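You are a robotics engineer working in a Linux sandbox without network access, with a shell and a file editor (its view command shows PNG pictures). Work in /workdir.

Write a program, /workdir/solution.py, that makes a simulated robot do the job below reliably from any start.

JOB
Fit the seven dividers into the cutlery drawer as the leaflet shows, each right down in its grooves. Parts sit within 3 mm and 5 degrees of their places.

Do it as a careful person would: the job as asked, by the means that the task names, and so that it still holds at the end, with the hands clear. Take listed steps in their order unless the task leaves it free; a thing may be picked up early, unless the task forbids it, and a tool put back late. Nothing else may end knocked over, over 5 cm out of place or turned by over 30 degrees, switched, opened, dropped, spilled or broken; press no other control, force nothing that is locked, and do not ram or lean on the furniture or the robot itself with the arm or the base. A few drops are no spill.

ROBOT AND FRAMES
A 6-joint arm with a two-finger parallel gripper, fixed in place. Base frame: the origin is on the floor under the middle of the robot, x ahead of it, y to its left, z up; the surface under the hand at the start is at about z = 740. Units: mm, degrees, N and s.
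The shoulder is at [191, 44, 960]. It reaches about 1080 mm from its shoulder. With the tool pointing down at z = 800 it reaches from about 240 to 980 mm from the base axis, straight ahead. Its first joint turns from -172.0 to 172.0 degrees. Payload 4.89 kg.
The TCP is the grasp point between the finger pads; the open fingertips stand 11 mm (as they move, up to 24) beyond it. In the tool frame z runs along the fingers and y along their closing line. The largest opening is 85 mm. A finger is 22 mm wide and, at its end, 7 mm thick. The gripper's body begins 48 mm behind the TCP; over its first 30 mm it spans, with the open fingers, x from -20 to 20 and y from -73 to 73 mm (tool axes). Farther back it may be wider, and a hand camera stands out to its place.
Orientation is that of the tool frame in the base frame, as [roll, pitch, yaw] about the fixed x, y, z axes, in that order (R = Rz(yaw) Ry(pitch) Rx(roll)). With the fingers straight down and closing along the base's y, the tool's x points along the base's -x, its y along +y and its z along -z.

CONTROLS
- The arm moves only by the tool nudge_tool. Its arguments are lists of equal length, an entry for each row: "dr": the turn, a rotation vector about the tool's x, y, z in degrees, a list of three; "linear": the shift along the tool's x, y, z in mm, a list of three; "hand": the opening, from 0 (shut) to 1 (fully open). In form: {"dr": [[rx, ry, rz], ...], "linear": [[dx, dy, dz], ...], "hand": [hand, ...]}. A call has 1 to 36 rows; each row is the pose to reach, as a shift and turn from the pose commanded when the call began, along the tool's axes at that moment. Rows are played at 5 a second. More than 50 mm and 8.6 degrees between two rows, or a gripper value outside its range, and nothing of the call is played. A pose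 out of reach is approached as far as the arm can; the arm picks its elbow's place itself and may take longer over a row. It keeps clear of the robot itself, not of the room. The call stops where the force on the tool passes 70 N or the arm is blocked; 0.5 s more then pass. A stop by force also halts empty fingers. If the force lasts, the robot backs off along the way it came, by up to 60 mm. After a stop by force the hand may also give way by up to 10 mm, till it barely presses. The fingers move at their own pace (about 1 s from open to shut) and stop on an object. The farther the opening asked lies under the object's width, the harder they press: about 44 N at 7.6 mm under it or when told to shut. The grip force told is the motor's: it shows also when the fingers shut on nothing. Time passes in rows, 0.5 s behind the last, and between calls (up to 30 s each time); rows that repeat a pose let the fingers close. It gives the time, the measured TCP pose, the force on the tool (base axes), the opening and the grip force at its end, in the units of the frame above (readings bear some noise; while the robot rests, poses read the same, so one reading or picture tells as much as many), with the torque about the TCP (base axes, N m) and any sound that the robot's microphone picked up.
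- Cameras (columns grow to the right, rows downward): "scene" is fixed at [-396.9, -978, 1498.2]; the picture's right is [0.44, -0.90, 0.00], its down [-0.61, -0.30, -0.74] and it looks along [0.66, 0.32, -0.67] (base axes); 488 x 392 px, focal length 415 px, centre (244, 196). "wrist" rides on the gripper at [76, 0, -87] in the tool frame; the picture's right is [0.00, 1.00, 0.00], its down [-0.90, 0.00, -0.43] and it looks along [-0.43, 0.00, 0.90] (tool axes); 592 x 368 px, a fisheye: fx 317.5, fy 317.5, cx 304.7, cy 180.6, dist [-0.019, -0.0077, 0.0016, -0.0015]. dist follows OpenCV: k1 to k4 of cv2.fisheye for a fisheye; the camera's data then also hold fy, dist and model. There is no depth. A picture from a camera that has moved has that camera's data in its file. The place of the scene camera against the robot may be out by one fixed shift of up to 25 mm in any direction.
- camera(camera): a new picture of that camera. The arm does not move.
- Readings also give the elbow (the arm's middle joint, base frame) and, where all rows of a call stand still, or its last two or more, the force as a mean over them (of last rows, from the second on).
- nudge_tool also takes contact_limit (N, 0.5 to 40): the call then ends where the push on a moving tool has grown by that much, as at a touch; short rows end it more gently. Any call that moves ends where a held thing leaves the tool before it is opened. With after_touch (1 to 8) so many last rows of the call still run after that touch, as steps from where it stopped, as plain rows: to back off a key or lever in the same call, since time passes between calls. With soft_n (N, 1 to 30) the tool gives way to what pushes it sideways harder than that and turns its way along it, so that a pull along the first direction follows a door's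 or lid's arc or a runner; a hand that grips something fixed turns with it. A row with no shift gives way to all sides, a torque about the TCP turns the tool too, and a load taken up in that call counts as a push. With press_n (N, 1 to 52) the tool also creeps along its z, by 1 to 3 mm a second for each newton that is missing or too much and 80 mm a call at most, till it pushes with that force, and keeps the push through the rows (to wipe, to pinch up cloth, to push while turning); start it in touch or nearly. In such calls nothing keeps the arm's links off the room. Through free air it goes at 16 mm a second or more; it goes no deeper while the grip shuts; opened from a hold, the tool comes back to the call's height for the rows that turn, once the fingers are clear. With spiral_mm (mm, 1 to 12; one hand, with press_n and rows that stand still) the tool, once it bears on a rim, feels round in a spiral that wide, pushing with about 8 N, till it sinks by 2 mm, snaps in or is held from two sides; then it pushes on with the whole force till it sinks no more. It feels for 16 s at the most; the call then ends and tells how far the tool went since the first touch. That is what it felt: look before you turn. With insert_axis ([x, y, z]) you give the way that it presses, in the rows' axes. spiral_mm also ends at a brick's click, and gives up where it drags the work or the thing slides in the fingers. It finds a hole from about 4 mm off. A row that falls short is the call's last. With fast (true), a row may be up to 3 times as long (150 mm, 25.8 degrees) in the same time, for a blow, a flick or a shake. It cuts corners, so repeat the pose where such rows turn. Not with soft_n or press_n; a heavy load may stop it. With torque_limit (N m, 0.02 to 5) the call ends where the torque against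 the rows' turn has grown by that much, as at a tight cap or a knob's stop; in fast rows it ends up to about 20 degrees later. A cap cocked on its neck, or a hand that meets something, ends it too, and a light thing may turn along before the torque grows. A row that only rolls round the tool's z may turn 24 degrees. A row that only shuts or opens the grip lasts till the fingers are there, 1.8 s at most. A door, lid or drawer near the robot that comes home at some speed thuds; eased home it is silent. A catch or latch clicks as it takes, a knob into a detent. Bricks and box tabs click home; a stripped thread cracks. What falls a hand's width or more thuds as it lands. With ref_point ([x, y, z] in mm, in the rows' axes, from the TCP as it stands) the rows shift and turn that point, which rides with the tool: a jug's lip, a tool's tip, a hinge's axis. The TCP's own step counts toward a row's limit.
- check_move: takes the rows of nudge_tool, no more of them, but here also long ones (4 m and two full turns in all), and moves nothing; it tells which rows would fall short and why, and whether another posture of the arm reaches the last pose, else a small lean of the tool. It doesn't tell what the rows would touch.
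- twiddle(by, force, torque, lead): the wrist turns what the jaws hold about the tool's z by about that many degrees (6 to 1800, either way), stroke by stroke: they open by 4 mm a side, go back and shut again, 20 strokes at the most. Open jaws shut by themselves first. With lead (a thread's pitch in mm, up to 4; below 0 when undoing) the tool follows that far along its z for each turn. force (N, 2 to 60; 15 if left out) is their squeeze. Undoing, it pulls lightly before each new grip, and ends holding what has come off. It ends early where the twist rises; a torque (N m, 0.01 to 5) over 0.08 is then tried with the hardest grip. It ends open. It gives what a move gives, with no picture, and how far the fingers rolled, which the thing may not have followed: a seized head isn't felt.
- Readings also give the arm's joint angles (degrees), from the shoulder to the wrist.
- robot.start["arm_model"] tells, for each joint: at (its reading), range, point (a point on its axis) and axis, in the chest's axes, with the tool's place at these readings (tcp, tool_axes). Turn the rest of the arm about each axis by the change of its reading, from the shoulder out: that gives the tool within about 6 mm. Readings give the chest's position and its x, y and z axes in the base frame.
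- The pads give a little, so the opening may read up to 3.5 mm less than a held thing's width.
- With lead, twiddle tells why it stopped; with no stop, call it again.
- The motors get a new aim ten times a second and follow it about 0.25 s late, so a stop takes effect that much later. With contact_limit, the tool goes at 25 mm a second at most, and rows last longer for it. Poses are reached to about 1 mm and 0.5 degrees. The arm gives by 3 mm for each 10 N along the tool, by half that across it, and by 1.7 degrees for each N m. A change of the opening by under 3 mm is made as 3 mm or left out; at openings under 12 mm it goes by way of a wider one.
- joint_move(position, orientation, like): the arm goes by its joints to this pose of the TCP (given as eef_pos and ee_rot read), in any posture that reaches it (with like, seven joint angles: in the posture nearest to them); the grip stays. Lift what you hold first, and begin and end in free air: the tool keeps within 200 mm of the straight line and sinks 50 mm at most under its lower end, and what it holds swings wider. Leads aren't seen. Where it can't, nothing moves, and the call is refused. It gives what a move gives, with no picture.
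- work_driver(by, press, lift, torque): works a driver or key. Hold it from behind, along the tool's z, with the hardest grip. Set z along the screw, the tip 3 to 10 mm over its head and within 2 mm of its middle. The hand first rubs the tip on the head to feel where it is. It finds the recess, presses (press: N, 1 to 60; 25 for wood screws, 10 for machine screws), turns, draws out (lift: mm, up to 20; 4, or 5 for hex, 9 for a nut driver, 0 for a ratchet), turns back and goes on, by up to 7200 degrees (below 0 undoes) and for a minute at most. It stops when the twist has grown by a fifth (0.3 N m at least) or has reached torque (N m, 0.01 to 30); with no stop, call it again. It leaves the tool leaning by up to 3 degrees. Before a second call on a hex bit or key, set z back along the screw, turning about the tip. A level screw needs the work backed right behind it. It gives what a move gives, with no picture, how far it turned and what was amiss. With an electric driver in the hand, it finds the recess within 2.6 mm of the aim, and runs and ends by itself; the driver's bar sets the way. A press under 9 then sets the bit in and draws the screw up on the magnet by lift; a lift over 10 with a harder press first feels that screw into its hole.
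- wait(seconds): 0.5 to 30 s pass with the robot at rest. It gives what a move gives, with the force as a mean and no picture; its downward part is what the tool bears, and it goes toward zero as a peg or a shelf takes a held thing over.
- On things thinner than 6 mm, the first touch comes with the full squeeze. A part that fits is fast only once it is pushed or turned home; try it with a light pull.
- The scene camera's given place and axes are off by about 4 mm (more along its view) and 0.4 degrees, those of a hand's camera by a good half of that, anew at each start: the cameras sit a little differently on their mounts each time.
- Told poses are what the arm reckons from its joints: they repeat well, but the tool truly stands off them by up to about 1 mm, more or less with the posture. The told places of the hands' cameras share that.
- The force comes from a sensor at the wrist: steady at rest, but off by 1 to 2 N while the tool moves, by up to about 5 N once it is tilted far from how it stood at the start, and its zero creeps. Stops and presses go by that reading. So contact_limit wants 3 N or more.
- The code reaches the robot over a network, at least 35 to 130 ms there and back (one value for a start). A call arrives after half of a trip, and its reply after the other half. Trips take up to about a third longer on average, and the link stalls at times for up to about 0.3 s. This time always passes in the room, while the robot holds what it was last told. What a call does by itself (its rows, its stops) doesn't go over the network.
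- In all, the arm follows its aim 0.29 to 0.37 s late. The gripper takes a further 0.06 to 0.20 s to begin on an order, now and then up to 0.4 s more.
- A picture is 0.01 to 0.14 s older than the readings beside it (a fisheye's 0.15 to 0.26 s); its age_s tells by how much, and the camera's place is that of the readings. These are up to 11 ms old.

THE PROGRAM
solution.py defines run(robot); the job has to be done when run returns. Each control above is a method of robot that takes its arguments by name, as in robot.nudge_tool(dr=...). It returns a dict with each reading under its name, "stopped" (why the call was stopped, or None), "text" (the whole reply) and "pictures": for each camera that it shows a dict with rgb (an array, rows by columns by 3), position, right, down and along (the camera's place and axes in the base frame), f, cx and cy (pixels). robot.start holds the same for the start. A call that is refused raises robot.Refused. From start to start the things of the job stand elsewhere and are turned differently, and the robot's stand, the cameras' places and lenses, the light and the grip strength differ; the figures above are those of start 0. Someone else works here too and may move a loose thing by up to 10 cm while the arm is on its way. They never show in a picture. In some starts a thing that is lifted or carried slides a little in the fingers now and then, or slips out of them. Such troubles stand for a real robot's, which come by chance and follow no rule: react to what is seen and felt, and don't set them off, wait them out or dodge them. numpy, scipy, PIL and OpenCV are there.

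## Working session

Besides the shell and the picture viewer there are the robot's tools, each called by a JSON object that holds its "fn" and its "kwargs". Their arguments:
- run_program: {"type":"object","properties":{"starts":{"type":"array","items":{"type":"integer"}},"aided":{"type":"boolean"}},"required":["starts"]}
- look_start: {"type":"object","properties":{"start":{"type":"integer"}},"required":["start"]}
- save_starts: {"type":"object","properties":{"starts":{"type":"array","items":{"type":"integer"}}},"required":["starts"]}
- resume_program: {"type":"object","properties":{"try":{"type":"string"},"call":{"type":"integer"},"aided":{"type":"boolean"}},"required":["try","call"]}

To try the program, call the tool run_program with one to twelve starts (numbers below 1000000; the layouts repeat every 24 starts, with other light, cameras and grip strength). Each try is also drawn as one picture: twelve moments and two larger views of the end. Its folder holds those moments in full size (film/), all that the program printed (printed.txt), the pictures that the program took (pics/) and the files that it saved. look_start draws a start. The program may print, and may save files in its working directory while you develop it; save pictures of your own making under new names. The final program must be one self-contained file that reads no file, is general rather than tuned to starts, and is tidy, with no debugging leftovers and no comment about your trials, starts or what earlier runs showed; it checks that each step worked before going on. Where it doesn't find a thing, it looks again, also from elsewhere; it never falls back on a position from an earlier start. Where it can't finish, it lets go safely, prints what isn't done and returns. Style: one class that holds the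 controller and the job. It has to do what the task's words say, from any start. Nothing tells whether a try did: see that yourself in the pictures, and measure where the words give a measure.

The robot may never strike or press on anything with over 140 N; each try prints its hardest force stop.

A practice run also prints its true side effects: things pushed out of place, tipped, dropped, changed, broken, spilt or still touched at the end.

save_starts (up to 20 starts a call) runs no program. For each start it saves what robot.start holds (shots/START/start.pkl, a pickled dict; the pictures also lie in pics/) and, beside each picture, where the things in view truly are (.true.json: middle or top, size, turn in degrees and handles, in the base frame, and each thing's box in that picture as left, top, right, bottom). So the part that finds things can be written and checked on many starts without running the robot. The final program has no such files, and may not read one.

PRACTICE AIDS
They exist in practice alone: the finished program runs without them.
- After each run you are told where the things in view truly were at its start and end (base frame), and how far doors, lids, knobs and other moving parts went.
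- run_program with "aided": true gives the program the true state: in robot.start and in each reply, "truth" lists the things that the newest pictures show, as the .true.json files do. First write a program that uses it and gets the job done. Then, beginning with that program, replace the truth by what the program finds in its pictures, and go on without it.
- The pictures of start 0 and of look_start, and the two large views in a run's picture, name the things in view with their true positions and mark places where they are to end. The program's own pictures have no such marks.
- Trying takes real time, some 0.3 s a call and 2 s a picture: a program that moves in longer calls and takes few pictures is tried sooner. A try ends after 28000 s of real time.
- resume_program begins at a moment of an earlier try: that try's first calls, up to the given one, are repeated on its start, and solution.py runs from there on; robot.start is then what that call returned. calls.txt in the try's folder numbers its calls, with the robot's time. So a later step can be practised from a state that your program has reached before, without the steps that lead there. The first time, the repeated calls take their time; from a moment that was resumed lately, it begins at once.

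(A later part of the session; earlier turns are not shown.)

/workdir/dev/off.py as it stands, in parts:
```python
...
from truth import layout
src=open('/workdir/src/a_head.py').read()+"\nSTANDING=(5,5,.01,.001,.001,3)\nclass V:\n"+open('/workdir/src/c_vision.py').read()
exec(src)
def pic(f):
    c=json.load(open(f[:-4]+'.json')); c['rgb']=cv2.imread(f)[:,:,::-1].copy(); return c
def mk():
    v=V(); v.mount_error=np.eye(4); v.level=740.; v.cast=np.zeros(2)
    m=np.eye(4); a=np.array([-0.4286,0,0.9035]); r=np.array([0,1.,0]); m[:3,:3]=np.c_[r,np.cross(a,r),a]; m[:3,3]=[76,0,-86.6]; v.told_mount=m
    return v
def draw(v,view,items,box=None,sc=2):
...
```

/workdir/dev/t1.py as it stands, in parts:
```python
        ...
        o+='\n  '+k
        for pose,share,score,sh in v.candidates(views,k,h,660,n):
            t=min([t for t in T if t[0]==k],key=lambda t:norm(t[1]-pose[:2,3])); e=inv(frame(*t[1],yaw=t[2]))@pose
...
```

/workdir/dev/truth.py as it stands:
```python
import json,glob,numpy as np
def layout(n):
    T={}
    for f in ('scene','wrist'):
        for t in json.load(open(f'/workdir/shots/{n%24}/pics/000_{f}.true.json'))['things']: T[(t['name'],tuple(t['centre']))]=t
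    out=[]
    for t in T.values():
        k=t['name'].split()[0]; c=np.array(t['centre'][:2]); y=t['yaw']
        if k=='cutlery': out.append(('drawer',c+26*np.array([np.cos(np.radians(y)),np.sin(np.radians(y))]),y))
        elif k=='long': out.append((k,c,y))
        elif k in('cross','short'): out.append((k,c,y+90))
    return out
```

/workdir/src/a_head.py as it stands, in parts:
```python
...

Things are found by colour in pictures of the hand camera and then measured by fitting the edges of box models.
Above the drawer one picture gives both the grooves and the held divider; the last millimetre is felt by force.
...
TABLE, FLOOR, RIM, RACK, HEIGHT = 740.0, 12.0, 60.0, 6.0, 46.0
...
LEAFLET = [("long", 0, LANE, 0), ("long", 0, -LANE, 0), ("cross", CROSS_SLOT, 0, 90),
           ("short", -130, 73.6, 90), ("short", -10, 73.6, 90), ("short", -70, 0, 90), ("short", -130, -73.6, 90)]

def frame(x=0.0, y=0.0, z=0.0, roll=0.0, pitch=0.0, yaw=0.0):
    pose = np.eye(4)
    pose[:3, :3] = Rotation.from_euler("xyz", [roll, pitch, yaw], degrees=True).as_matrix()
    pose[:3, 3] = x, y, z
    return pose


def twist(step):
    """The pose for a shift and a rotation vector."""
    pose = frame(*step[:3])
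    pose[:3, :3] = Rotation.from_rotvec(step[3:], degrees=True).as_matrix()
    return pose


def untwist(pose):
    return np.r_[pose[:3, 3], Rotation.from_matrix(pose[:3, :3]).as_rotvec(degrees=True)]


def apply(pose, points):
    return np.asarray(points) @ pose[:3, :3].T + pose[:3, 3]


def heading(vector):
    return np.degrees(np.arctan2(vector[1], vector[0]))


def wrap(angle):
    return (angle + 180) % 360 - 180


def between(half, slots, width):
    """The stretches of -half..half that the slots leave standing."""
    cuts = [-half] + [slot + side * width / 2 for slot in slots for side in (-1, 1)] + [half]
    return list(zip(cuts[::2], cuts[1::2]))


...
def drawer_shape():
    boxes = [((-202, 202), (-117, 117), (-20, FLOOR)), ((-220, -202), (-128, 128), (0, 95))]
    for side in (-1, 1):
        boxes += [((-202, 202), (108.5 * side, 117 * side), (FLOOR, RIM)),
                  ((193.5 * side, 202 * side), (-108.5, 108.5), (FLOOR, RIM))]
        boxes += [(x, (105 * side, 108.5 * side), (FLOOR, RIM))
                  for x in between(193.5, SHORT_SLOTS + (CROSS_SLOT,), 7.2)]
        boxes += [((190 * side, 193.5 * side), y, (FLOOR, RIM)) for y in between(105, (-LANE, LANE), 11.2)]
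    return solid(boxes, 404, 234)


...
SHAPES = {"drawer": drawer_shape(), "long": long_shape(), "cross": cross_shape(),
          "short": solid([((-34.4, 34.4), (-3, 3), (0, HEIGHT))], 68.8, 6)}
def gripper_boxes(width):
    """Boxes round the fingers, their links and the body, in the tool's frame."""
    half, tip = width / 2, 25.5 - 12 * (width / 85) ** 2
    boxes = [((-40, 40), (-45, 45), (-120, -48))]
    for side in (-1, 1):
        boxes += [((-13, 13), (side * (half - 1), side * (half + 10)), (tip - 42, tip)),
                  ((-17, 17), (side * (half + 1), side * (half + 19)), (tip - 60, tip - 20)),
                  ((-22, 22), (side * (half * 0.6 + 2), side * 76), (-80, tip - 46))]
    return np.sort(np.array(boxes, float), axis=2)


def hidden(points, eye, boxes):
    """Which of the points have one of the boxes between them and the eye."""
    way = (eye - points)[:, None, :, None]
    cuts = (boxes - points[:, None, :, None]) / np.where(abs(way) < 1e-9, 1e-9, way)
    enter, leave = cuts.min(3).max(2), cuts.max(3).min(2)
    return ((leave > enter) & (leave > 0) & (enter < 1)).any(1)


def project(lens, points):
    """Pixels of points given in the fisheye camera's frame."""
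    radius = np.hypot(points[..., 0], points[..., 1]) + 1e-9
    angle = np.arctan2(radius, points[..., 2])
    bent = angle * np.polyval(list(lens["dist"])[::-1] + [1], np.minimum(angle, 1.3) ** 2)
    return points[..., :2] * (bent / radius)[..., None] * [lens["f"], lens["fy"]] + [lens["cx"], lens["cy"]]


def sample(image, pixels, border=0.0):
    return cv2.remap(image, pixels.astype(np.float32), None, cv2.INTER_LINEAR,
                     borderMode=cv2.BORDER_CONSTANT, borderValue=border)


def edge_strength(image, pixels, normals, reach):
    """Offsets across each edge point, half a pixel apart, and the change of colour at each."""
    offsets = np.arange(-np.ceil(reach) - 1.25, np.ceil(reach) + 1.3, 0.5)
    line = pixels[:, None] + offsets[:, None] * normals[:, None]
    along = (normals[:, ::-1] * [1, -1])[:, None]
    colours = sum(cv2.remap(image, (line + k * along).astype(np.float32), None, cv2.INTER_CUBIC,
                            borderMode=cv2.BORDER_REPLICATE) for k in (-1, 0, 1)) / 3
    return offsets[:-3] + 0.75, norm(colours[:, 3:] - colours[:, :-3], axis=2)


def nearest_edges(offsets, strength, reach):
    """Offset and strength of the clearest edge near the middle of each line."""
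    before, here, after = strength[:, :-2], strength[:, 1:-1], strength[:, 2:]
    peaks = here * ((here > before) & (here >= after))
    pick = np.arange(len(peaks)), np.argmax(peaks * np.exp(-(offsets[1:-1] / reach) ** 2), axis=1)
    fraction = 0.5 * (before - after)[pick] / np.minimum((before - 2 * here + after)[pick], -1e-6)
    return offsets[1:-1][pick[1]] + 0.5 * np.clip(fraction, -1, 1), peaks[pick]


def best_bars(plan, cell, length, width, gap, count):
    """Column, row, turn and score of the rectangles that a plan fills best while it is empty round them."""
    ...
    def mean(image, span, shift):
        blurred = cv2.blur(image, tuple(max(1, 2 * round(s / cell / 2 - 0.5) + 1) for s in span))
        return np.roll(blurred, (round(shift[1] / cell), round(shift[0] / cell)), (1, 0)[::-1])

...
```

View /workdir/dev/a.png

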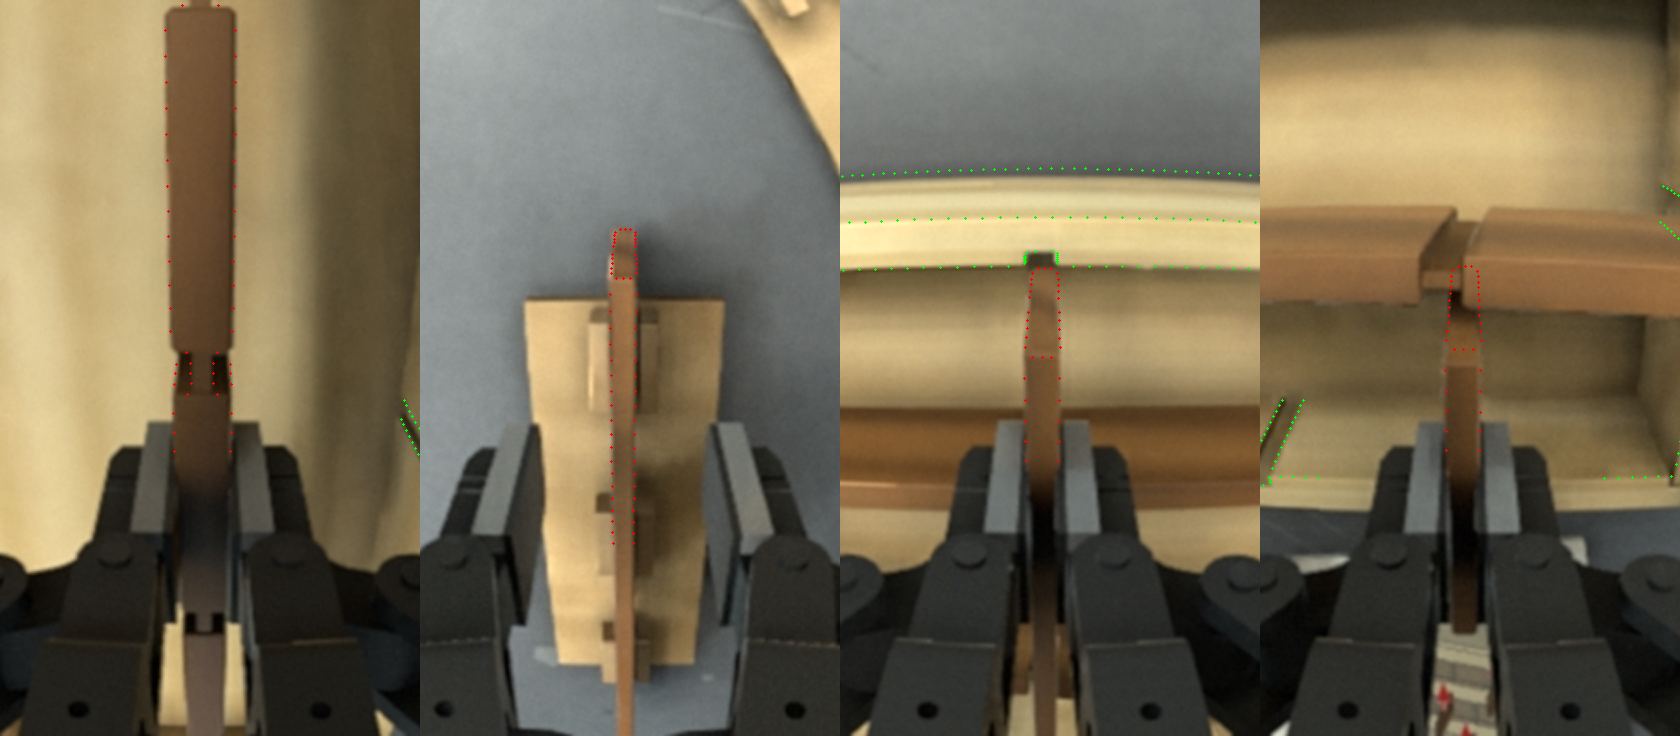

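```bash
cd /workdir
python3 - <<'E'
import re
p='/workdir/src/a_head.py'; s=open(p).read()
s=s.replace("(-20, FLOOR)","(0, FLOOR)")
s=s.replace('''    """Boxes round the fingers, their links and the body, in the tool's frame."""''','''    """Boxes round the fingers and their links, in the tool's frame."""''')
s=s.replace("    boxes = [((-40, 40), (-45, 45), (-120, -48))]\n","    boxes = []\n")
s=s.replace("((-13, 13), (side * (half - 1), side * (half + 10)), (tip - 42, tip))","((-13, 13), (side * (half - 0.5), side * (half + 10)), (tip - 42, tip))")
s=s.replace("(side * (half * 0.6 + 2), side * 76), (-80, tip - 46)","(side * (half * 0.6 + 1), side * 76), (-60, tip - 46)")
s=s.replace('''

def frame(x=0.0''','''
ARM_BASE = np.array([60.0, 0.0, 960.0])
OPEN, AJAR, SHUT = 1.0, 0.38, 0.0
GRIP_HEIGHT, CARRY_HEIGHT, SURVEY_HEIGHT = HEIGHT - 3, 925.0, 1090.0

# How far a fit may expect each of a pose's six axes to be off.
STANDING = (5, 5, 0.2, 0.02, 0.02, 3)
IN_HAND = (3, 1, 1, 0.02, 2, 0.2)
IN_DRAWER = (2, 1, 3, 0.5, 2, 0.5)
MOUNT = (3, 3, 3, 0.4, 0.4, 0.4)


def frame(x=0.0''',1)
s=s.replace('''def between(half''','''def polar(pose):
    """A tool pose as distance and bearing from the arm's first axis, height, roll, pitch and yaw."""
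    offset = pose[:3, 3] - ARM_BASE
    roll, pitch, yaw = Rotation.from_matrix(pose[:3, :3]).as_euler("xyz", degrees=True)
    return np.array([norm(offset[:2]), heading(offset), pose[2, 3], roll % 360, pitch, yaw])


def unpolar(radius, bearing, z, roll, pitch, yaw):
    x, y = ARM_BASE[:2] + radius * np.array([np.cos(np.radians(bearing)), np.sin(np.radians(bearing))])
    return frame(x, y, z, roll, pitch, yaw)


def posture(pose):
    """For a tool pose: the arm's stretch, how far its elbow keeps from the mast beside it, and its last joint."""
    wrist = pose[:3, 3] - 242 * pose[:3, 2] - ARM_BASE
    first = heading(wrist) - np.degrees(np.arcsin(min(1, 133.6 / norm(wrist[:2]))))
    out, side, _ = frame(yaw=first)[:3, :3].T
    link = np.cross(pose[:3, 2], side)
    link /= norm(link)
    ahead, up = (wrist - 100 * link) @ out, (wrist - 100 * link)[2]
    stretch = np.hypot(ahead, up)
    bend = np.arccos(np.clip((425 ** 2 + stretch ** 2 - 392 ** 2) / (2 * 425 * stretch), -1, 1))
    lean = 90 - np.degrees(np.arctan2(up, ahead) + bend)
    return stretch, first + 107 + 0.6 * max(0, lean - 30), heading([-link @ pose[:3, 0], link @ pose[:3, 1]])


def reachable(pose):
    stretch, room, last = posture(pose)
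    return 250 < stretch < 808 and room > 0 and abs(last) < 168


def within_reach(pose):
    """The pose itself, or a near one that the arm reaches."""
    for _ in range(80):
        if reachable(pose):
            break
        stretch, room, last = posture(pose)
        pose = unpolar(*polar(pose) + [10 * (int(stretch <= 250) - int(stretch >= 808)), int(room <= 0), 0, 0, 0,
                                       3 * np.sign(last) * (abs(last) >= 168)])
    return pose


def raised(pose, rise):
    return frame(z=rise) @ pose


def at_height(pose, z):
    return raised(pose, z - pose[2, 3])


def between(half''',1)
s=s.replace("np.roll(blurred, (round(shift[1] / cell), round(shift[0] / cell)), (1, 0)[::-1])","np.roll(blurred, (round(shift[0] / cell), round(shift[1] / cell)), (1, 0))")
open(p,'w').write(s)
E
cat > src/b_motion.py <<'E'

class DrawerFitter:
    """Holds the controller and the job."""

    def __init__(self, robot):
        self.robot = robot
        self.reading = robot.start
        self.aim = self.tool()
        self.hand = OPEN
        self.told_mount = inv(self.aim) @ camera_pose(robot.start["pictures"]["wrist"])
        self.mount_error = np.eye(4)
        self.cast = None
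        self.drawer = None
        self.loose = []
        self.seated = []
        self.held = None
        self.surveys = 0

    # Moving

    def tool(self):
        return frame(*self.reading["eef_pos"], *self.reading["ee_rot"])

    def force(self):
        return np.array(self.reading.get("mean force", self.reading["ft_force"]))

    def play(self, poses, **options):
        """Runs the tool through the poses. Returns whether it came to the last one."""
        for first in range(0, len(poses), 20):
            rows = np.round([untwist(inv(self.aim) @ pose) for pose in poses[first:first + 20]], 1)
            self.reading = self.robot.nudge_tool(dr=rows[:, 3:].tolist(), linear=rows[:, :3].tolist(),
                                                 hand=[self.hand] * len(rows), **options)
            self.aim = self.aim @ twist(rows[-1])
            if self.reading["stopped"] or "out of reach" in self.reading["text"]:
                LOG("STOP", self.reading["stopped"], self.reading["text"][-420:].replace("\n", " | "))  # DEV
                self.aim = self.tool()
                return False
        return True

    def move(self, *goals, step=45, rest=3, **options):
        """Goes to each goal in turn, round the arm's base and the way round that the last joint allows."""
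        poses, start = [], self.aim
        for goal in goals:
            change = polar(goal) - polar(start)
            turn = change[1] - posture(goal)[2] + posture(start)[2]
            change[5] = turn + wrap(change[5] - turn)
            way = np.hypot(norm(change[[0, 2]]), np.radians(change[1]) * max(polar(goal)[0], polar(start)[0]))
            count = int(max(way / step, norm(change[3:]) / 7.5)) + 1
            poses += [unpolar(*polar(start) + change * (k + 1) / count) for k in range(count)]
            start = goal
        if len(poses) % 20 + rest > 20:
            return self.play(poses, **options) and self.play([start] * rest)
        return self.play(poses + [start] * rest, **options)

    def travel(self, goal):
        """Rises, goes across above everything low, and comes down on the goal."""
        height = max(goal[2, 3], self.aim[2, 3], CARRY_HEIGHT)
        stops = [within_reach(at_height(pose, height)) for pose in (self.aim, goal)]
        return self.move(*stops, goal)

    def grip(self, opening):
        self.hand = opening
        self.play([self.aim] * 5)

E
cat > src/c_vision.py <<'E'
    # Seeing

    def look(self):
        return self.view_from(self.robot.camera(camera="wrist")["pictures"]["wrist"], self.reading["width"])

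    def view_from(self, picture, width):
        told = camera_pose(picture)
        image = picture["rgb"].astype(np.float32)
        logs = np.log(cv2.GaussianBlur(image, (0, 0), 0.7) + 3)
        return SimpleNamespace(lens=picture, told=told, tool=told @ inv(self.told_mount), fingers=gripper_boxes(width),
                               image=image * (200 / np.percentile(image, 90)), tint=logs[..., :2] - logs[..., 1:])

    def look_at(self, point, distance, spin, pitch):
        """A view of a point, with the camera turned by spin from the robot's side of the hand."""
        turned = frame(roll=180, yaw=heading(point - ARM_BASE) + 180 + spin) @ frame(pitch=pitch)
        ahead = apply(turned @ self.told_mount, [0, -0.2 * distance, distance])
        self.travel(within_reach(frame(*point - ahead) @ turned))
        return self.look()

    def plan(self, views, middle, half, cell, heights, kind):
        """A map from above of where the views agree on the colour of that kind at all these heights."""
        steps = np.arange(-half, half + cell, cell, dtype=float)
        ground = np.dstack(np.broadcast_arrays(middle[0] + steps, middle[1] + steps[:, None], TABLE))
        total = weights = 0
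        for view in views:
            camera = view.told @ self.mount_error
            red, yellow = np.moveaxis(view.tint - self.cast, 2, 0)
            colour = np.clip((yellow - 0.1) / 0.1 if kind == "drawer" else (red - 0.2) / 0.12, 0, 1).astype(np.float32)
            clear = np.ones_like(colour)
            for box in view.fingers:
                outline = project(view.lens, apply(inv(camera) @ view.tool, list(product(*box))))
                cv2.fillConvexPoly(clear, cv2.convexHull(outline.astype(np.int32)), 0)
            pixels = [project(view.lens, apply(inv(camera), ground + [0, 0, z])) for z in heights]
            sight = camera[:3, 3] - ground
            weight = np.min([sample(clear, p) for p in pixels], 0) * (sight[..., 2] / norm(sight, axis=2)) ** 6
            total = total + weight * np.mean([sample(colour, p) for p in pixels], 0)
            weights = weights + weight
        return (total / (weights + 1e-3)).astype(np.float32), ground

    def sightings(self, view, shape, pose, others, reach, pivot):
        """For a shape's visible edge points: the change of colour across each, and how each moves with the pose."""
        camera = view.told @ self.mount_error
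        relative = inv(camera) @ pose
        points = apply(relative, shape.points)
        pixels = project(view.lens, points)
        run = project(view.lens, points + 0.1 * shape.runs @ relative[:3, :3].T) - pixels
        rows, columns = view.image.shape[:2]
        seen = (pixels > 4).all(1) & (pixels < [columns - 5, rows - 5]).all(1)
        seen &= norm(run, axis=1) * norm(points, axis=1) > 0.025 * view.lens["f"]
        for boxes, where in [(shape.boxes, pose), (view.fingers, view.tool)] + [(s.boxes, p) for s, p in others]:
            seen[seen] = ~hidden(apply(inv(where) @ pose, shape.skin[seen]), apply(inv(where), camera[:3, 3]), boxes)
        if not seen.any():
            return None
        points, pixels, run = points[seen], pixels[seen], run[seen]
        normals = run[:, ::-1] * [-1, 1] / norm(run, axis=1)[:, None]
        slope = np.stack([((project(view.lens, points + 0.01 * axis) - pixels) * normals).sum(1) / 0.01
                          for axis in np.eye(3)], 1)
        own = slope @ relative[:3, :3]
        moves = np.c_[own, np.radians(np.cross(shape.points[seen] - pivot, own)),
                      -slope, -np.radians(np.cross(points, slope))]
        return edge_strength(view.image, pixels, normals, reach), moves, shape.runs[seen, 0] > 0

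    def gather(self, views, *arguments):
        parts = [part for part in (self.sightings(view, *arguments) for view in views) if part]
        return [np.concatenate(column) for column in zip(*parts)]

    def search(self, views, shape, pose, others, ranges, pivot=(0, 0, 0)):
        """The pose that most edges vote for, on a grid of the given steps along this one's six axes."""
        seen = self.gather(views, shape, pose, others, 45, pivot)
        if not seen:
            return pose
        strength, moves, _ = (column[::len(column) // 2500 + 1] for column in seen)
        votes = strength ** 2 / (strength ** 2 + 15 ** 2)
        votes = np.pad(cv2.blur(votes, (3, 1)) - cv2.blur(votes, (25, 1)), ((0, 0), (1, 1)))
        grid = np.array(list(product(*map(np.atleast_1d, ranges))), float)
        count = votes.shape[1]
        scores = [np.take_along_axis(votes, np.clip(moves[:, :6] @ part.T * 2 + count / 2, 0, count - 1).astype(int), 1)
                  .sum(0) for part in np.array_split(grid, len(grid) // 500 + 1)]
        return pose @ twist(grid[np.argmax(np.concatenate(scores))], pivot)

    def fit(self, views, shape, pose, others, spread, pivot=(0, 0, 0), mount=(1e-6,) * 6, reaches=(3, 2, 1.5, 1.5)):
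        """Draws a shape's edges onto the pictures'. Returns the pose and the share of its edges that were found."""
        spread = np.r_[spread, mount]
        moved, share = np.zeros(12), 0.0
        for reach in reaches:
            seen = self.gather(views, shape, pose, others, reach + 1, pivot)
            if not seen:
                return pose, 0.0
            strength, moves, lengthwise = seen
            offset, strength = nearest_edges(strength, reach)
            step = np.zeros(12)
            for _ in range(5):
                miss = offset - moves @ step
                weight = np.clip((strength - 4) / 30, 0, 1) / (1 + (3 * miss / reach) ** 2) ** 2
                step = np.linalg.solve(moves.T @ (moves * weight[:, None]) + np.diag(spread ** -2.0),
                                       moves.T @ (weight * offset) - moved / spread ** 2)
            moved += step
            pose = pose @ twist(step[:6], pivot)
            self.mount_error = self.mount_error @ twist(step[6:])
            found = (abs(miss) < 0.9) & (strength > 8)
            share = np.mean([found[group].sum() / (group.sum() + 2) for group in (lengthwise, ~lengthwise)])
        return pose, share

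    def measure(self, views, kind, pose, others, shift, swing, ways=(0,)):
        """Fits a thing that stands on the table within shift and swing of a pose, trying each of the ways round."""
        shape = SHAPES[kind]
        steps = np.linspace(-1, 1, 21) * shift
        ranges = 1.4 * steps, steps, 0, 0, 0, np.linspace(-1, 1, 13) * swing
        starts = [self.search(views, shape, pose @ frame(yaw=way), others, ranges) for way in ways]
        fits = [self.fit(views, shape, start, others, STANDING) for start in starts]
        LOG("  measure", kind, [round(f[1], 2) for f in fits])  # DEV
        return max(fits, key=lambda fit: fit[1])

    def candidates(self, views, kind, middle, half, count, taken):
        """Up to count things of a kind within a square, apart from those already taken."""
        shape, is_drawer = SHAPES[kind], kind == "drawer"
        cell = 5 if is_drawer else 3
        plan, ground = self.plan(views, middle, half, cell, (RIM,) if is_drawer else (24, 36, 48), kind)
        for other, pose in taken:
            inside = abs(apply(inv(pose), ground)[..., :2]) < [other.length / 2 + 35, other.thickness / 2 + 20]
            plan[inside.all(2)] = 0
        found = []
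        for column, row, turn, score in best_bars(plan, cell, shape.length, shape.thickness, 16, count):
            if score > (0.45 if is_drawer else 0.3):
                guess = frame(*ground[row, column] + [0, 0, 0 if is_drawer else RACK], yaw=turn)
                pose, share = self.measure(views, kind, guess, taken, 10, 1 + 600 / shape.length, WAYS[kind])
                LOG("  candidate", kind, round(score, 2), np.round(pose[:2, 3]), round(heading(pose[:, 0])))  # DEV
                if share > 0.3:
                    found.append(pose)
        return found

E
cat > src/d_job.py <<'E'
    # Finding things

    def others(self, with_held=None):
        """What may hide other things: the seated dividers, and the held one in the given view."""
        things = [(SHAPES[kind], self.drawer @ place) for kind, place in self.seated]
        return things + ([(SHAPES[self.held.kind], with_held.tool @ self.held.pose)] if with_held else [])

    def survey(self):
        """Looks over the bench from above, each time from other places, for the drawer and the loose dividers."""
        scene = self.robot.start["pictures"]["scene"]
        middle = np.array(scene["position"])
        middle += np.array(scene["along"]) * (TABLE - middle[2]) / scene["along"][2]
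        widen, shift = 1 + 0.15 * min(self.surveys, 4), (0, 50, -50)[self.surveys % 3]
        self.surveys += 1
        self.hand = OPEN
        views = []
        for radius, turn in ((500, 40), (500, 15), (500, -10), (600, -30), (790, -33), (790, -15), (700, 30)):
            bearing = heading(middle - ARM_BASE) + turn * widen
            self.travel(within_reach(unpolar(radius + shift, bearing, SURVEY_HEIGHT, 180, 0, bearing + 180)))
            views.append(self.look())
        if self.cast is None:
            self.cast = np.median([view.tint[::8, ::8] for view in views], axis=(0, 1, 2))
        drawers = self.candidates(views, "drawer", middle, 660, 1, [])
        if not drawers:
            return False
        self.drawer = drawers[0]
        self.loose = []
        for kind in ("long", "cross", "short"):
            missing = [step[0] for step in LEAFLET].count(kind) - [part[0] for part in self.seated].count(kind)
            taken = [(SHAPES["drawer"], self.drawer)] + [(SHAPES[k], pose) for k, pose in self.loose]
            self.loose += [(kind, pose) for pose in self.candidates(views, kind, middle, 660, missing, taken)]
        return True

    def calibrate(self):
        """Views the drawer from all round, which gives its pose and how the camera really sits on the hand."""
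        middle = apply(self.drawer, [0, 0, RIM])
        views = [self.look_at(middle, *view) for view in
                 ((300, 140, 15), (250, 70, 0), (240, 0, 20), (330, 0, 0), (250, -70, 20), (300, -140, 0))]
        before = self.mount_error
        pose, _ = self.measure(views, "drawer", self.drawer, self.others(), 6, 1.5, WAYS["drawer"])
        pose, share = self.fit(views, SHAPES["drawer"], pose, self.others(), (5, 5, 0.001, 0.001, 0.001, 3),
                               mount=MOUNT, reaches=(7, 5, 3, 2, 1.5, 1.5))
        shares = [self.fit([view], SHAPES["drawer"], pose, self.others(), [1e-3] * 6, reaches=(1.5,))[1] for view in views]
        LOG("calibrated", np.round(untwist(self.mount_error), 2), np.round(pose[:3, 3], 1), np.round(shares, 2))  # DEV
        if min(shares) < 0.45:
            self.mount_error = before
            return False
        self.drawer = at_height(pose, TABLE)
        return True

    def find_drawer(self):
        """Looks for the drawer round its last place, with or without a divider in the hand."""
        middle = apply(self.drawer, [0, 0, RIM])
        for distance, spins in ((330, (-25, 25)), (380, (-60, 0, 60))):
            views = [self.look_at(middle, distance, spin, 0) for spin in spins]
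            for pose in self.candidates(views, "drawer", middle, 440, 1, []):
                self.drawer = pose
                return True
        return False

    def check_drawer(self, view, shift):
        """Measures the drawer anew. Returns whether it is still about where it was."""
        pose, share = self.measure([view], "drawer", self.drawer, self.others(self.held and view), shift, shift / 4)
        LOG("  drawer moved", np.round(untwist(inv(self.drawer) @ pose), 2))  # DEV
        if share > 0.45:
            self.drawer = pose
        return share > 0.45

    def check_held(self, view):
        """Measures how the divider lies in the fingers. Returns whether it was seen there."""
        shape, pivot = SHAPES[self.held.kind], apply(inv(self.held.pose), [0, 0, 8])
        pose = view.tool @ self.held.pose
        slid = self.search([view], shape, pose, [], (np.arange(-12, 12.1, 0.5), 0, np.arange(-12, 4.1, 1), 0,
                                                     np.arange(-12, 12.1, 1), 0), pivot)
        (kept, kept_share), (slid, slid_share) = (self.fit([view], shape, start, [], IN_HAND, pivot)
                                                  for start in (pose, slid))
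        pose, share = (slid, slid_share) if slid_share > kept_share + 0.08 else (kept, kept_share)
        LOG("  held", round(kept_share, 2), round(slid_share, 2), np.round(untwist(inv(frame(*pivot)) @ inv(view.tool @ self.held.pose) @ pose @ frame(*pivot)), 2), self.reading["width"])  # DEV
        if share > 0.3:
            self.held.pose = inv(view.tool) @ pose
        return share > 0.3

    # Handling a divider

    def places(self, kind, place):
        """The poses in which a divider sits at its place; those that are alike at both ends have two."""
        return [self.drawer @ place @ frame(yaw=way) for way in ((0,) if kind == "long" else (0, 180))]

    def choose_grip(self, kind, pose, place):
        """The tool's pose in the divider's frame: upright and near the middle as far as the arm's reach allows."""
        best = None
        for (rank, along), way, lean in product(enumerate(GRIP_POINTS[kind]), (0, 180), (0, -8, -15, -22, -29)):
            grip = frame(along, 0, GRIP_HEIGHT, roll=180, yaw=way) @ frame(pitch=lean)
            if kind == "cross" and (along > 0) != (way == 0):
                continue
            ends = [[raised(part @ grip, rise) for rise in (0, 75)] for part in [pose] + self.places(kind, place)]
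            fine = [all(map(reachable, end)) for end in ends]
            cost = rank // 2 - lean / 3 + abs(posture(ends[0][0])[2]) / 200
            if fine[0] and any(fine[1:]) and (best is None or cost < best[0]):
                best = cost, grip
        return best and best[1]

    def holds(self):
        return self.held is not None and -3.5 < self.reading["width"] - SHAPES[self.held.kind].thickness < 2

    def pick(self, kind, pose, place):
        """Takes a standing divider by its faces and lifts it. Returns whether it is in the hand."""
        self.hand = AJAR
        others = [(SHAPES[k], p) for k, p in self.loose if p is not pose]
        for _ in range(3):
            grip = self.choose_grip(kind, pose, place)
            if grip is None or not self.travel(raised(pose @ grip, 75)):
                return False
            seen, share = self.measure([self.look()], kind, pose, others, 6, 1 + 300 / SHAPES[kind].length, WAYS[kind])
            change, pose = untwist(inv(pose) @ seen), seen
            LOG("  pick", kind, np.round(change, 1), "grip", np.round(grip[0, 3]), np.round(polar(pose @ grip)))  # DEV
            if share < 0.35:
                return False
            if abs(change[5]) < 90:
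                break
        if not (self.move(raised(pose @ grip, 35), rest=0) and self.move(pose @ grip, step=8, contact_limit=12)):
            return False
        self.grip(SHUT)
        self.held = SimpleNamespace(kind=kind, pose=inv(self.tool()) @ pose)
        if not self.holds():
            return False
        self.check_held(self.look())
        start = self.aim
        return (self.move(raised(start, 20), step=7, rest=0) and self.move(raised(start, 75), step=25)
                and self.holds() and self.check_held(self.look()))

    def tool_for(self, place):
        """The tool's pose that seats the held divider."""
        poses = [pose @ inv(self.held.pose) for pose in self.places(self.held.kind, place)]
        return min(poses, key=lambda pose: (not reachable(at_height(pose, CARRY_HEIGHT)),
                                            abs(posture(pose)[2] - posture(self.aim)[2])))

    def carry(self, place):
        """Brings the held divider above its place. It is turned on the robot's side, away from the leaflet."""
        start, goal = (polar(within_reach(at_height(pose, CARRY_HEIGHT))) for pose in (self.aim, self.tool_for(place)))
        sweep = SHAPES[self.held.kind].length / 2 + abs(inv(self.held.pose)[0, 3])
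        radius = max(430, polar(self.drawer)[0] + 120 - sweep)
        drawn_in = np.r_[min(start[0], radius), 0.6 * start[1] + 0.4 * goal[1], start[2:]]
        turned = np.r_[min(goal[0], radius), goal[1:]]
        return self.move(*[within_reach(unpolar(*stop)) for stop in (start, drawn_in, turned, goal)], step=35)

    def line_up(self, place):
        """Comes down to just above the grooves, measuring divider and drawer in the same pictures."""
        for rise, shift in ((None, 10), (RIM - FLOOR + 8, 3)):
            if rise and not self.move(at_height(self.tool_for(place), self.aim[2, 3]), raised(self.tool_for(place), rise), step=20):
                return False
            view = self.look()
            if not (self.holds() and self.check_held(view)):
                return False
            if not self.check_drawer(view, shift):
                self.find_drawer()
                return False
        return True

    def lower(self, place):
        """Lets the divider down its grooves, giving way sideways and circling where it catches."""
        seat, tare, shift, catches = self.tool_for(place), self.force(), np.zeros(3), 0
        for rise in (50, 47, 45, 43, 41, 38, 32, 25, 22, 19, 13, 6):
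            for radius in (0, 1.0, 1.8, 2.6):
                pose = frame(*shift) @ raised(seat, rise)
                circle = [frame(radius * np.cos(a), radius * np.sin(a)) @ pose for a in np.arange(9) * np.pi / 4]
                if not (self.play(circle + [pose] * 4) if radius else self.move(pose, step=3, rest=4)):
                    return False
                push = self.force() - tare
                LOG("    ", rise, radius, "F", np.round(self.drawer[:3, :3].T @ push, 1), "T", np.round(self.drawer[:3, :3].T @ self.reading["ft_torque"], 2), "at", np.round((inv(self.drawer) @ self.tool() @ self.held.pose)[:3, 3] - place[:3, 3], 1))  # DEV
                if norm(push[:2]) > 0.9:
                    shift[:2] += np.clip(0.3 * push[:2], -0.8, 0.8)
                if push[2] < (1.3 if rise > 35 else 3):
                    break
            else:
                return False
            catches += radius > 0
            if catches > 3:
                return False
        for rise in np.arange(2, -9, -1.5):
            if not self.move(frame(*shift) @ raised(seat, rise), step=2):
                return False
            if (self.force() - tare)[2] > 6:
                break
        left = self.tool()[2, 3] - seat[2, 3]
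        LOG("  seated", round(left, 1), np.round(self.force() - tare, 1))  # DEV
        return left < 2

    def let_go(self):
        self.grip(AJAR)
        self.held = None
        self.move(raised(self.aim, 35), step=12, rest=0)

    def fit_divider(self, kind, place):
        for _ in range(4):
            poses = [pose for k, pose in self.loose if k == kind]
            pose = min(poses, key=lambda pose: polar(pose)[0], default=None)
            if pose is None or not self.pick(kind, pose, place):
                LOG("PICK FAILED")  # DEV
                if self.held:
                    self.let_go()
                self.survey()
                continue
            self.loose = [part for part in self.loose if part[1] is not pose]
            for _ in range(5):
                if not self.holds():
                    break
                if self.carry(place) and self.line_up(place) and self.lower(place):
                    self.let_go()
                    self.seated.append((kind, place))
                    return True
                LOG("INSERT FAILED")  # DEV
                self.move(raised(self.aim, 55), step=8)
            self.let_go()
            self.survey()
        return False

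    def run(self):
        if not any(self.survey() and self.calibrate() for _ in range(4)):
            print("Not done: the drawer was not found.")
            return
        for kind, x, y, turn in LEAFLET:
            LOG("=====", kind, x, y, self.reading["clock"])  # DEV
            if not self.fit_divider(kind, frame(x, y, FLOOR, yaw=turn)):
                print("Not done:", kind)
                break
        self.hand = OPEN
        self.look_at(apply(self.drawer, [0, 0, RIM]), 300, 0, 15)


def run(robot):
    DrawerFitter(robot).run()


def LOG(*words):  # DEV
    with open("log.txt", "a") as file:  # DEV
        print(*words, file=file)  # DEV
E
python3 - <<'E'
p='/workdir/src/a_head.py'; s=open(p).read()
s=s.replace('''def twist(step):
    """The pose for a shift and a rotation vector."""
    pose = frame(*step[:3])
    pose[:3, :3] = Rotation.from_rotvec(step[3:], degrees=True).as_matrix()
    return pose
''','''def twist(step, pivot=(0, 0, 0)):
    """The pose for a shift and a rotation vector about a point."""
    pose = np.eye(4)
    pose[:3, :3] = Rotation.from_rotvec(step[3:], degrees=True).as_matrix()
    pose[:3, 3] = step[:3] + pivot - pose[:3, :3] @ pivot
    return pose
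''')
s=s.replace('''def project(lens''','''def camera_pose(picture):
    pose = frame(*picture["position"])
    pose[:3, :3] = Rotation.from_matrix(np.c_[picture["right"], picture["down"], picture["along"]]).as_matrix()
    return pose


def project(lens''')
s=s.replace('''def sample(image, pixels, border=0.0):
    return cv2.remap(image, pixels.astype(np.float32), None, cv2.INTER_LINEAR,
                     borderMode=cv2.BORDER_CONSTANT, borderValue=border)''','''def sample(image, pixels):
    return cv2.remap(image, pixels.astype(np.float32), None, cv2.INTER_LINEAR)''')
s=s.replace('''    """Offsets across each edge point, half a pixel apart, and the change of colour at each."""''','''    """The change of colour along a line across each edge point, at every half pixel."""''')
s=s.replace("    return offsets[:-3] + 0.75, norm(","    return norm(")
s=s.replace('''def nearest_edges(offsets, strength, reach):
    """Offset and strength of the clearest edge near the middle of each line."""
''','''def nearest_edges(strength, reach):
    """Offset and strength of the clearest edge near the middle of each line."""
    offsets = (np.arange(strength.shape[1]) - (strength.shape[1] - 1) / 2) / 2
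''')
s=s.replace('''ARM_BASE =''','''# The ways round that look different, and where along each divider the fingers have room, the best first.
WAYS = {"drawer": (0, 180), "long": (0, 180), "cross": (0,), "short": (0,)}
GRIP_POINTS = {"long": (10, 10, 25, -30, 40, -45, 95, -95), "cross": (70, -70, 80, -80), "short": (0,)}

ARM_BASE =''',1)
open(p,'w').write(s)
E
cat > src/build.sh <<'E'
cd /workdir && cat src/a_head.py src/b_motion.py src/c_vision.py src/d_job.py > solution.py && python3 -c "import solution"
E
sh src/build.sh
python3 - <<'E'
p='/workdir/dev/off.py'; s=open(p).read()
a=s.index("src=open"); b=s.index("def pic")
s=s[:a]+"sys.path.insert(0,'/workdir'); import solution; from solution import *\nsolution.LOG=lambda *a:None\n"+s[b:]
s=s.replace("v=V(); v.mount_error=np.eye(4); v.level=740.;","v=DrawerFitter.__new__(DrawerFitter); v.mount_error=np.eye(4); v.seated=[]; v.held=None;")
open(p,'w').write(s)
E
cat > dev/t3.py <<'E'
from off import *
for s in range(24):
    v=mk(); T=layout(s); v.drawer=[frame(*c,740,yaw=y) for k,c,y in T if k=='drawer'][0]; o='%d'%s
    for (k,c,y),(k2,x,yy,t) in zip([t for t in T if t[0]!='drawer'],LEAFLET):
        g=v.choose_grip(k,frame(*c,746,yaw=y),frame(x,yy,12,yaw=t))
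        if k!='short' or g is None or abs(g[0,2])>.01: o+=' %s:%s'%(k,None if g is None else (int(g[0,3]),round(np.degrees(np.arcsin(abs(g[0,2])))),round(posture(frame(*c,746,yaw=y)@g)[2])))
    print(o)
E
cd dev && python3 t3.py
```

```text
0 long:(10, 0, -45) long:(10, 0, -48) cross:(-70, 0, -22)
1 long:(10, 0, -52) long:(-30, 0, -56) cross:(-70, 8, -30)
2 long:(10, 0, -50) long:(10, 0, -53) cross:(-70, 0, -71)
3 long:(-30, 0, -47) long:(-45, 0, -50) cross:(-70, 0, -59)
4 long:(10, 0, -50) long:(10, 0, -52) cross:(-70, 0, -67)
5 long:(10, 0, -41) long:(10, 0, -43) cross:(-70, 0, -53)
6 long:(10, 0, -48) long:(-30, 0, -52) cross:(-70, 0, -60)
7 long:(10, 0, -49) long:(10, 0, -51) cross:(-70, 0, -32)
8 long:(10, 0, -42) long:(10, 0, -44) cross:(-80, 15, -61)
9 long:(10, 0, -47) long:(-30, 0, -51) cross:(-70, 0, -61)
10 long:(10, 0, -47) long:(10, 0, -49) cross:(70, 0, 92)
11 long:(10, 0, -51) long:(10, 0, -53) cross:(-70, 0, -65)
12 long:(10, 0, -42) long:(10, 0, -45) cross:(-70, 0, -60)
13 long:(10, 0, -50) long:(10, 0, -52) cross:(-70, 0, -30)
14 long:(10, 0, -49) long:(10, 0, -51) cross:(-70, 0, -34)
15 long:(10, 0, -45) long:(-30, 0, -49) cross:(-80, 8, -32)
16 long:(10, 0, -50) long:(-30, 0, -54) cross:(-70, 0, -67)
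17 long:(10, 0, -54) long:(10, 0, -56) cross:(-70, 0, -69)
18 long:(10, 0, -52) long:(10, 0, -54) cross:(-70, 0, -70)
19 long:(10, 0, -64) long:(10, 0, -65) cross:(-70, 0, -75)
20 long:(10, 0, -52) long:(10, 0, -54) cross:(-70, 0, -38)
21 long:(10, 0, -40) long:(10, 0, -43) cross:(-70, 0, -80)
22 long:(10, 0, -49) long:(-30, 0, -53) cross:(-70, 0, -55)
23 long:(10, 0, -43) long:(10, 0, -46) cross:(-70, 0, -87)
```

{"fn": "run_program", "kwargs": {"starts": [24], "aided": true}}

```text
start 24: the program ran to its end; ended at 395 s after 195 calls; force stops 0; side effects: none; picture: runs/015_start24/film.png
truly, at the start (base frame, mm): cutlery drawer middle [372.0, -602.0, 787.0], turned -131.0 degrees; long divider middle [167.0, -813.0, 769.0], turned -46.0 degrees; long divider middle [133.0, -846.0, 769.0], turned -46.0 degrees; cross divider middle [58.0, -966.0, 769.0], turned -168.0 degrees; short divider middle [551.0, -284.0, 769.0], turned -115.0 degrees; short divider middle [650.0, -331.0, 769.0], turned -115.0 degrees; short divider middle [528.0, -333.0, 769.0], turned -115.0 degrees; short divider middle [628.0, -380.0, 769.0], turned -115.0 degrees; divider rack middle [589.0, -332.0, 749.0], turned -115.0 degrees
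truly, at the end (base frame, mm): cutlery drawer middle [372.0, -602.0, 787.0], turned -131.0 degrees; long divider middle [383.0, -645.0, 775.0], turned -131.0 degrees; long divider middle [363.0, -630.0, 805.0], turned -131.0 degrees; cross divider middle [58.0, -966.0, 769.0], turned -168.0 degrees; short divider middle [551.0, -284.0, 769.0], turned -115.0 degrees; short divider middle [650.0, -331.0, 769.0], turned -115.0 degrees; short divider middle [528.0, -333.0, 769.0], turned -115.0 degrees; short divider middle [628.0, -380.0, 769.0], turned -115.0 degrees; leaflet middle [567.0, -831.0, 873.0], turned -125.0 degrees; divider rack middle [150.0, -829.0, 749.0], turned -136.0 degrees
Not done: long
```

```bash
cd /workdir && ls runs/015_start24; cut -c1-200 runs/015_start24/log.txt | sed -n '15,100p'
```

```text
calls.txt
film
film.png
log.txt
pics
printed.txt
solution.py
  measure short [np.float64(0.6)]
  candidate short 0.62 [ 552. -284.] 155
  measure drawer [np.float64(0.6), np.float64(0.49)]
calibrated [ 1.91  0.31  0.96 -0.04 -0.08 -0.1 ] [ 356.  -621.6  741.8] [0.76 0.87 0.71 0.88 0.72 0.91]
===== long 0 36.67 50.5
  measure long [np.float64(0.79), np.float64(0.66)]
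  pick long [ 0.2  1.5  0.   0.  -0.   0.1] grip 10.0 [828. -82. 790. 180.  -0. 134.]
  held 0.76 0.7 [ 0.16  0.16  0.4   0.   -0.31  0.08] 9.9
  held 0.73 0.75 [-0.04 -0.08  0.09  0.    0.02  0.06] 9.9
  held 0.7 0.68 [ 0.03 -0.1   0.47 -0.    0.48 -0.  ] 9.9
  measure drawer [np.float64(0.62)]
  drawer moved [-0.1   0.49  0.2  -0.    0.    0.14]
  held 0.62 0.62 [-0.6  -0.02  0.62  0.    0.27  0.01] 9.9
  measure drawer [np.float64(0.58)]
  drawer moved [-0.16  0.23  0.11  0.   -0.   -0.16]
     50 0 F [ 0.2 -0.5  0.2] T [-0.11  0.01  0.21] at [-0.4 -0.4 49.5]
     47 0 F [-1.3 -1.8  3.8] T [-0.2   0.13  0.19] at [-0.4  0.2 48.7]
     47 1.0 F [-0.2 -2.   5.5] T [-0.08  0.18  0.17] at [-0.3  0.  48.7]
     47 1.8 F [ 1.7 -0.7 -0.2] T [-0.06 -0.19  0.03] at [-0.3 -0.8 47. ]
     45 0 F [-0.3 -1.2  0.7] T [-0.08 -0.08  0.02] at [-0.  -1.3 44.6]
     43 0 F [ 0.  -0.3  0. ] T [-0.11 -0.01  0.04] at [-0.3 -1.2 42.7]
     41 0 F [ 0.1 -0.1  0.2] T [-0.12 -0.08  0.04] at [-0.2 -1.5 40.6]
     38 0 F [ 0.2 -0.2  0.2] T [-0.13 -0.02  0.02] at [-0.2 -1.5 37.7]
     32 0 F [-0.1 -0.2  0.2] T [-0.09 -0.05  0.03] at [ 0.  -1.1 32. ]
     25 0 F [-0.1 -0.3  0.3] T [-0.05 -0.12  0.03] at [ 0.1 -1.4 24.5]
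     22 0 F [0.1 0.1 0.5] T [-0.14 -0.02  0.03] at [ 0.2 -1.5 21.8]
     19 0 F [ 0.2 -0.   0.5] T [-0.05 -0.07  0.03] at [ 0.1 -1.6 18.8]
     13 0 F [-0.2 -0.3  0.5] T [-0.02 -0.13  0.  ] at [-0.  -1.4 12.8]
     6 0 F [-0.1 -0.3  0.2] T [-0.   -0.12  0.01] at [-0.  -1.6  6. ]
  seated 2.0 [-0.4  1.1  7.5]
INSERT FAILED
STOP stopped in row 10: the held thing left the tool; the commanded pose is now the measured one [0.52, 0.57, -0.29] | ft_torque: [-0.09, 0.07, -0.02] | width: 0.0 | grasp_force: 33.0 | joint angles: 
  measure drawer [np.float64(0.64), np.float64(0.9)]
  candidate drawer 0.86 [ 356. -622.] -131
  measure long [np.float64(0.66), np.float64(0.79)]
  candidate long 0.7 [ 134. -847.] -46
  measure cross [np.float64(0.69)]
  candidate cross 0.61 [  58. -968.] 102
  measure short [np.float64(0.63)]
  candidate short 0.85 [ 553. -284.] 155
  measure short [np.float64(0.76)]
  candidate short 0.79 [ 529. -333.] 155
  measure short [np.float64(0.65)]
  candidate short 0.7 [ 629. -380.] 155
  measure short [np.float64(0.68)]
  candidate short 0.64 [ 653. -331.] 155
  measure long [np.float64(0.7), np.float64(0.65)]
  pick long [-0.9  0.8  0.   0.  -0.   0.3] grip 10.0 [857. -85. 790. 180.   0. 134.]
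  held 0.74 0.66 [ 0.36  0.24  0.3  -0.   -0.29  0.05] 9.9
  held 0.79 0.8 [-0.55 -0.02  0.61  0.    0.28  0.03] 9.9
  held 0.74 0.63 [ 0.03 -0.25  0.05 -0.   -0.07 -0.1 ] 9.9
  measure drawer [np.float64(0.9)]
  drawer moved [-0.29 -0.39  0.3  -0.   -0.    0.07]
  held 0.65 0.64 [ 0.09 -0.08 -0.1   0.   -0.05 -0.04] 9.9
  measure drawer [np.float64(0.87)]
  drawer moved [-0.17  0.02  0.07 -0.   -0.    0.05]
     50 0 F [ 0.1 -0.   0.1] T [-0.1  -0.01  0.01] at [ 0.4  0.3 50. ]
     47 0 F [-0.1 -0.1  0.3] T [-0.03 -0.04  0.01] at [ 0.4  0.3 47.5]
     45 0 F [-1.5 -1.   3.8] T [-0.02 -0.02  0.02] at [ 0.2  0.4 47. ]
     45 1.0 F [-0.8 -1.2  4.8] T [-0.07 -0.16  0.  ] at [ 0.1  0.2 47. ]
     45 1.8 F [2.5 0.  3.5] T [-0.   -0.04 -0.09] at [-0.  -0.2 46.4]
     45 2.6 F [ 0.3 -0.7  3.7] T [-0.04 -0.08 -0.11] at [ 0.  -0.2 46.3]
INSERT FAILED
  held 0.75 0.69 [-0.11  0.07  0.21 -0.   -0.01 -0.03] 9.9
  measure drawer [np.float64(0.91)]
  drawer moved [ 0.55  0.08  0.14 -0.   -0.   -0.13]
  held 0.68 0.61 [ 0.07 -0.13 -0.08 -0.   -0.09 -0.06] 9.9
  measure drawer [np.float64(0.89)]
  drawer moved [-0.5  -0.17  0.04  0.   -0.    0.17]
     50 0 F [-0.4 -0.6  0.3] T [-0.05 -0.06  0.  ] at [-0.1 -0.4 50.5]
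     47 0 F [-0.1 -0.3  0.5] T [-0.1  -0.04  0.  ] at [-0.1 -0.5 47.2]
     45 0 F [ 1.2 -2.5  3.2] T [-0.1  -0.05 -0.07] at [ 0.3 -0.6 46.4]
     45 1.0 F [-0.1 -1.   4.7] T [-0.08 -0.04 -0.11] at [ 0.6 -0.6 46.2]
     45 1.8 F [1.1 0.1 4.4] T [-0.07 -0.12 -0.11] at [ 0.3 -0.6 46.2]
     45 2.6 F [-1.5 -0.5  4.4] T [-0.07 -0.12 -0.08] at [ 0.4 -0.6 46.2]
INSERT FAILED
  held 0.71 0.71 [-0.03  0.08  0.1  -0.    0.13  0.02] 9.9
  measure drawer [np.float64(0.88)]
  drawer moved [ 0.28  0.02 -0.04  0.   -0.   -0.18]
  held 0.77 0.62 [ 0.01 -0.13 -0.07 -0.   -0.11 -0.06] 9.9
  measure drawer [np.float64(0.87)]
  drawer moved [-0.28  0.09 -0.12  0.   -0.    0.18]
     50 0 F [ 0.3 -0.   0.5] T [ 0.01 -0.01  0.  ] at [ 0.6 -0.1 50. ]
     47 0 F [ 0.2 -0.2  0.9] T [-0.04 -0.14 -0.05] at [ 0.8 -0.2 47.2]
     45 0 F [ 0.7 -2.2  4.4] T [-0.12 -0.15 -0.04] at [ 0.4 -0.1 46.9]
     45 1.0 F [-0.1 -0.6  3.8] T [-0.08 -0.12 -0.12] at [ 0.7 -0.7 46.1]
```

```bash
cd /workdir && python3 - <<'E'
p='src/c_vision.py'; s=open(p).read()
s=s.replace('''        shape = SHAPES[kind]
        steps = np''','''        shape = SHAPES[kind]
        pose = frame(*pose[:2, 3], TABLE + (0 if kind == "drawer" else RACK), yaw=heading(pose[:, 0]))
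        steps = np''')
s=s.replace("[round(f[1], 2) for f in fits]","np.round([f[1] for f in fits], 2)")
s=s.replace("frame(*ground[row, column] + [0, 0, 0 if is_drawer else RACK], yaw=turn)","frame(*ground[row, column], yaw=turn)")
open(p,'w').write(s)
p='src/d_job.py'; s=open(p).read()
s=s.replace('''        pose, share = self.fit(views, SHAPES["drawer"], pose, self.others(), (5, 5, 0.001, 0.001, 0.001, 3),
''','''        pose = frame(*pose[:2, 3], TABLE, yaw=heading(pose[:, 0]))
        pose, share = self.fit(views, SHAPES["drawer"], pose, self.others(), (5, 5, 1e-4, 1e-4, 1e-4, 3),
''')
s=s.replace("self.drawer = at_height(pose, TABLE)","self.drawer = pose")
s=s.replace('''        self.held = SimpleNamespace(kind=kind, pose=inv(self.tool()) @ pose)
''','''        # The pads square the divider up between them; along them it stays where it stood.
        x, _, z, _, pitch, _ = untwist(inv(pose @ grip) @ self.tool())
        self.held = SimpleNamespace(kind=kind, pose=inv(grip @ frame(x, 0, z, pitch=pitch)))
''')
s=s.replace("return left < 2","return left < 3")
s=s.replace('''                if self.held:
                    self.let_go()
                self.survey()
''','''                if self.held:
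                    self.let_go()
                    return False  # DEV
                self.survey()
''')
s=s.replace('''            self.let_go()
            self.survey()
        return False''','''            self.let_go()
            return False  # DEV
            self.survey()
        return False''')
s=s.replace('''                print("Not done:", kind)
''','''                print("Not done:", kind)
                self.survey()  # DEV
''')
open(p,'w').write(s)
E
sh src/build.sh
cat > dev/sum.py <<'E'
import sys,glob,re
# short digest of the logs of one run number
for d in sorted(glob.glob('/workdir/runs/%s_*'%sys.argv[1])):
    o=d.split('_')[-1]+':'
    try: L=open(d+'/log.txt').read().split('\n')
    except FileNotFoundError: print(o,'no log'); continue
    for l in L:
        w=l.split()
        if l.startswith('====='): o+='\n   %s'%w[1][0].upper()
        elif l.startswith('calibrated'): o+=' cal'+l[l.rindex('['):]
        elif l.startswith('     ') and w[1]!='0': o+=' w%s/%s'%(w[0],w[1])
        elif l.startswith('     6 0'): o+=' at'+re.sub(r'\s+',' ',l[l.rindex('['):])
        elif l.startswith('  seated'): o+=' s'+w[1]
        elif l.startswith('  held'):
            v=[float(x) for x in l[l.index('[')+1:l.index(']')].split()]
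            if max(map(abs,v))>1.2 or max(float(w[1]),float(w[2]))<.45: o+=' held(%s %s x%.1f z%.1f p%.1f)'%(w[1],w[2],v[0],v[2],v[4])
        elif l.startswith('  drawer moved'):
            v=[float(x) for x in l[l.index('[')+1:l.index(']')].split()]
            if max(map(abs,v))>1.5: o+=' drawer(%.1f %.1f %.1f)'%(v[0],v[1],v[5])
        elif l[:1].isupper(): o+=' <'+l[:60]+'>'
    print(o.replace('\n   ',' | ') if len(sys.argv)>2 else o)
E
```

```text
(no output)
```

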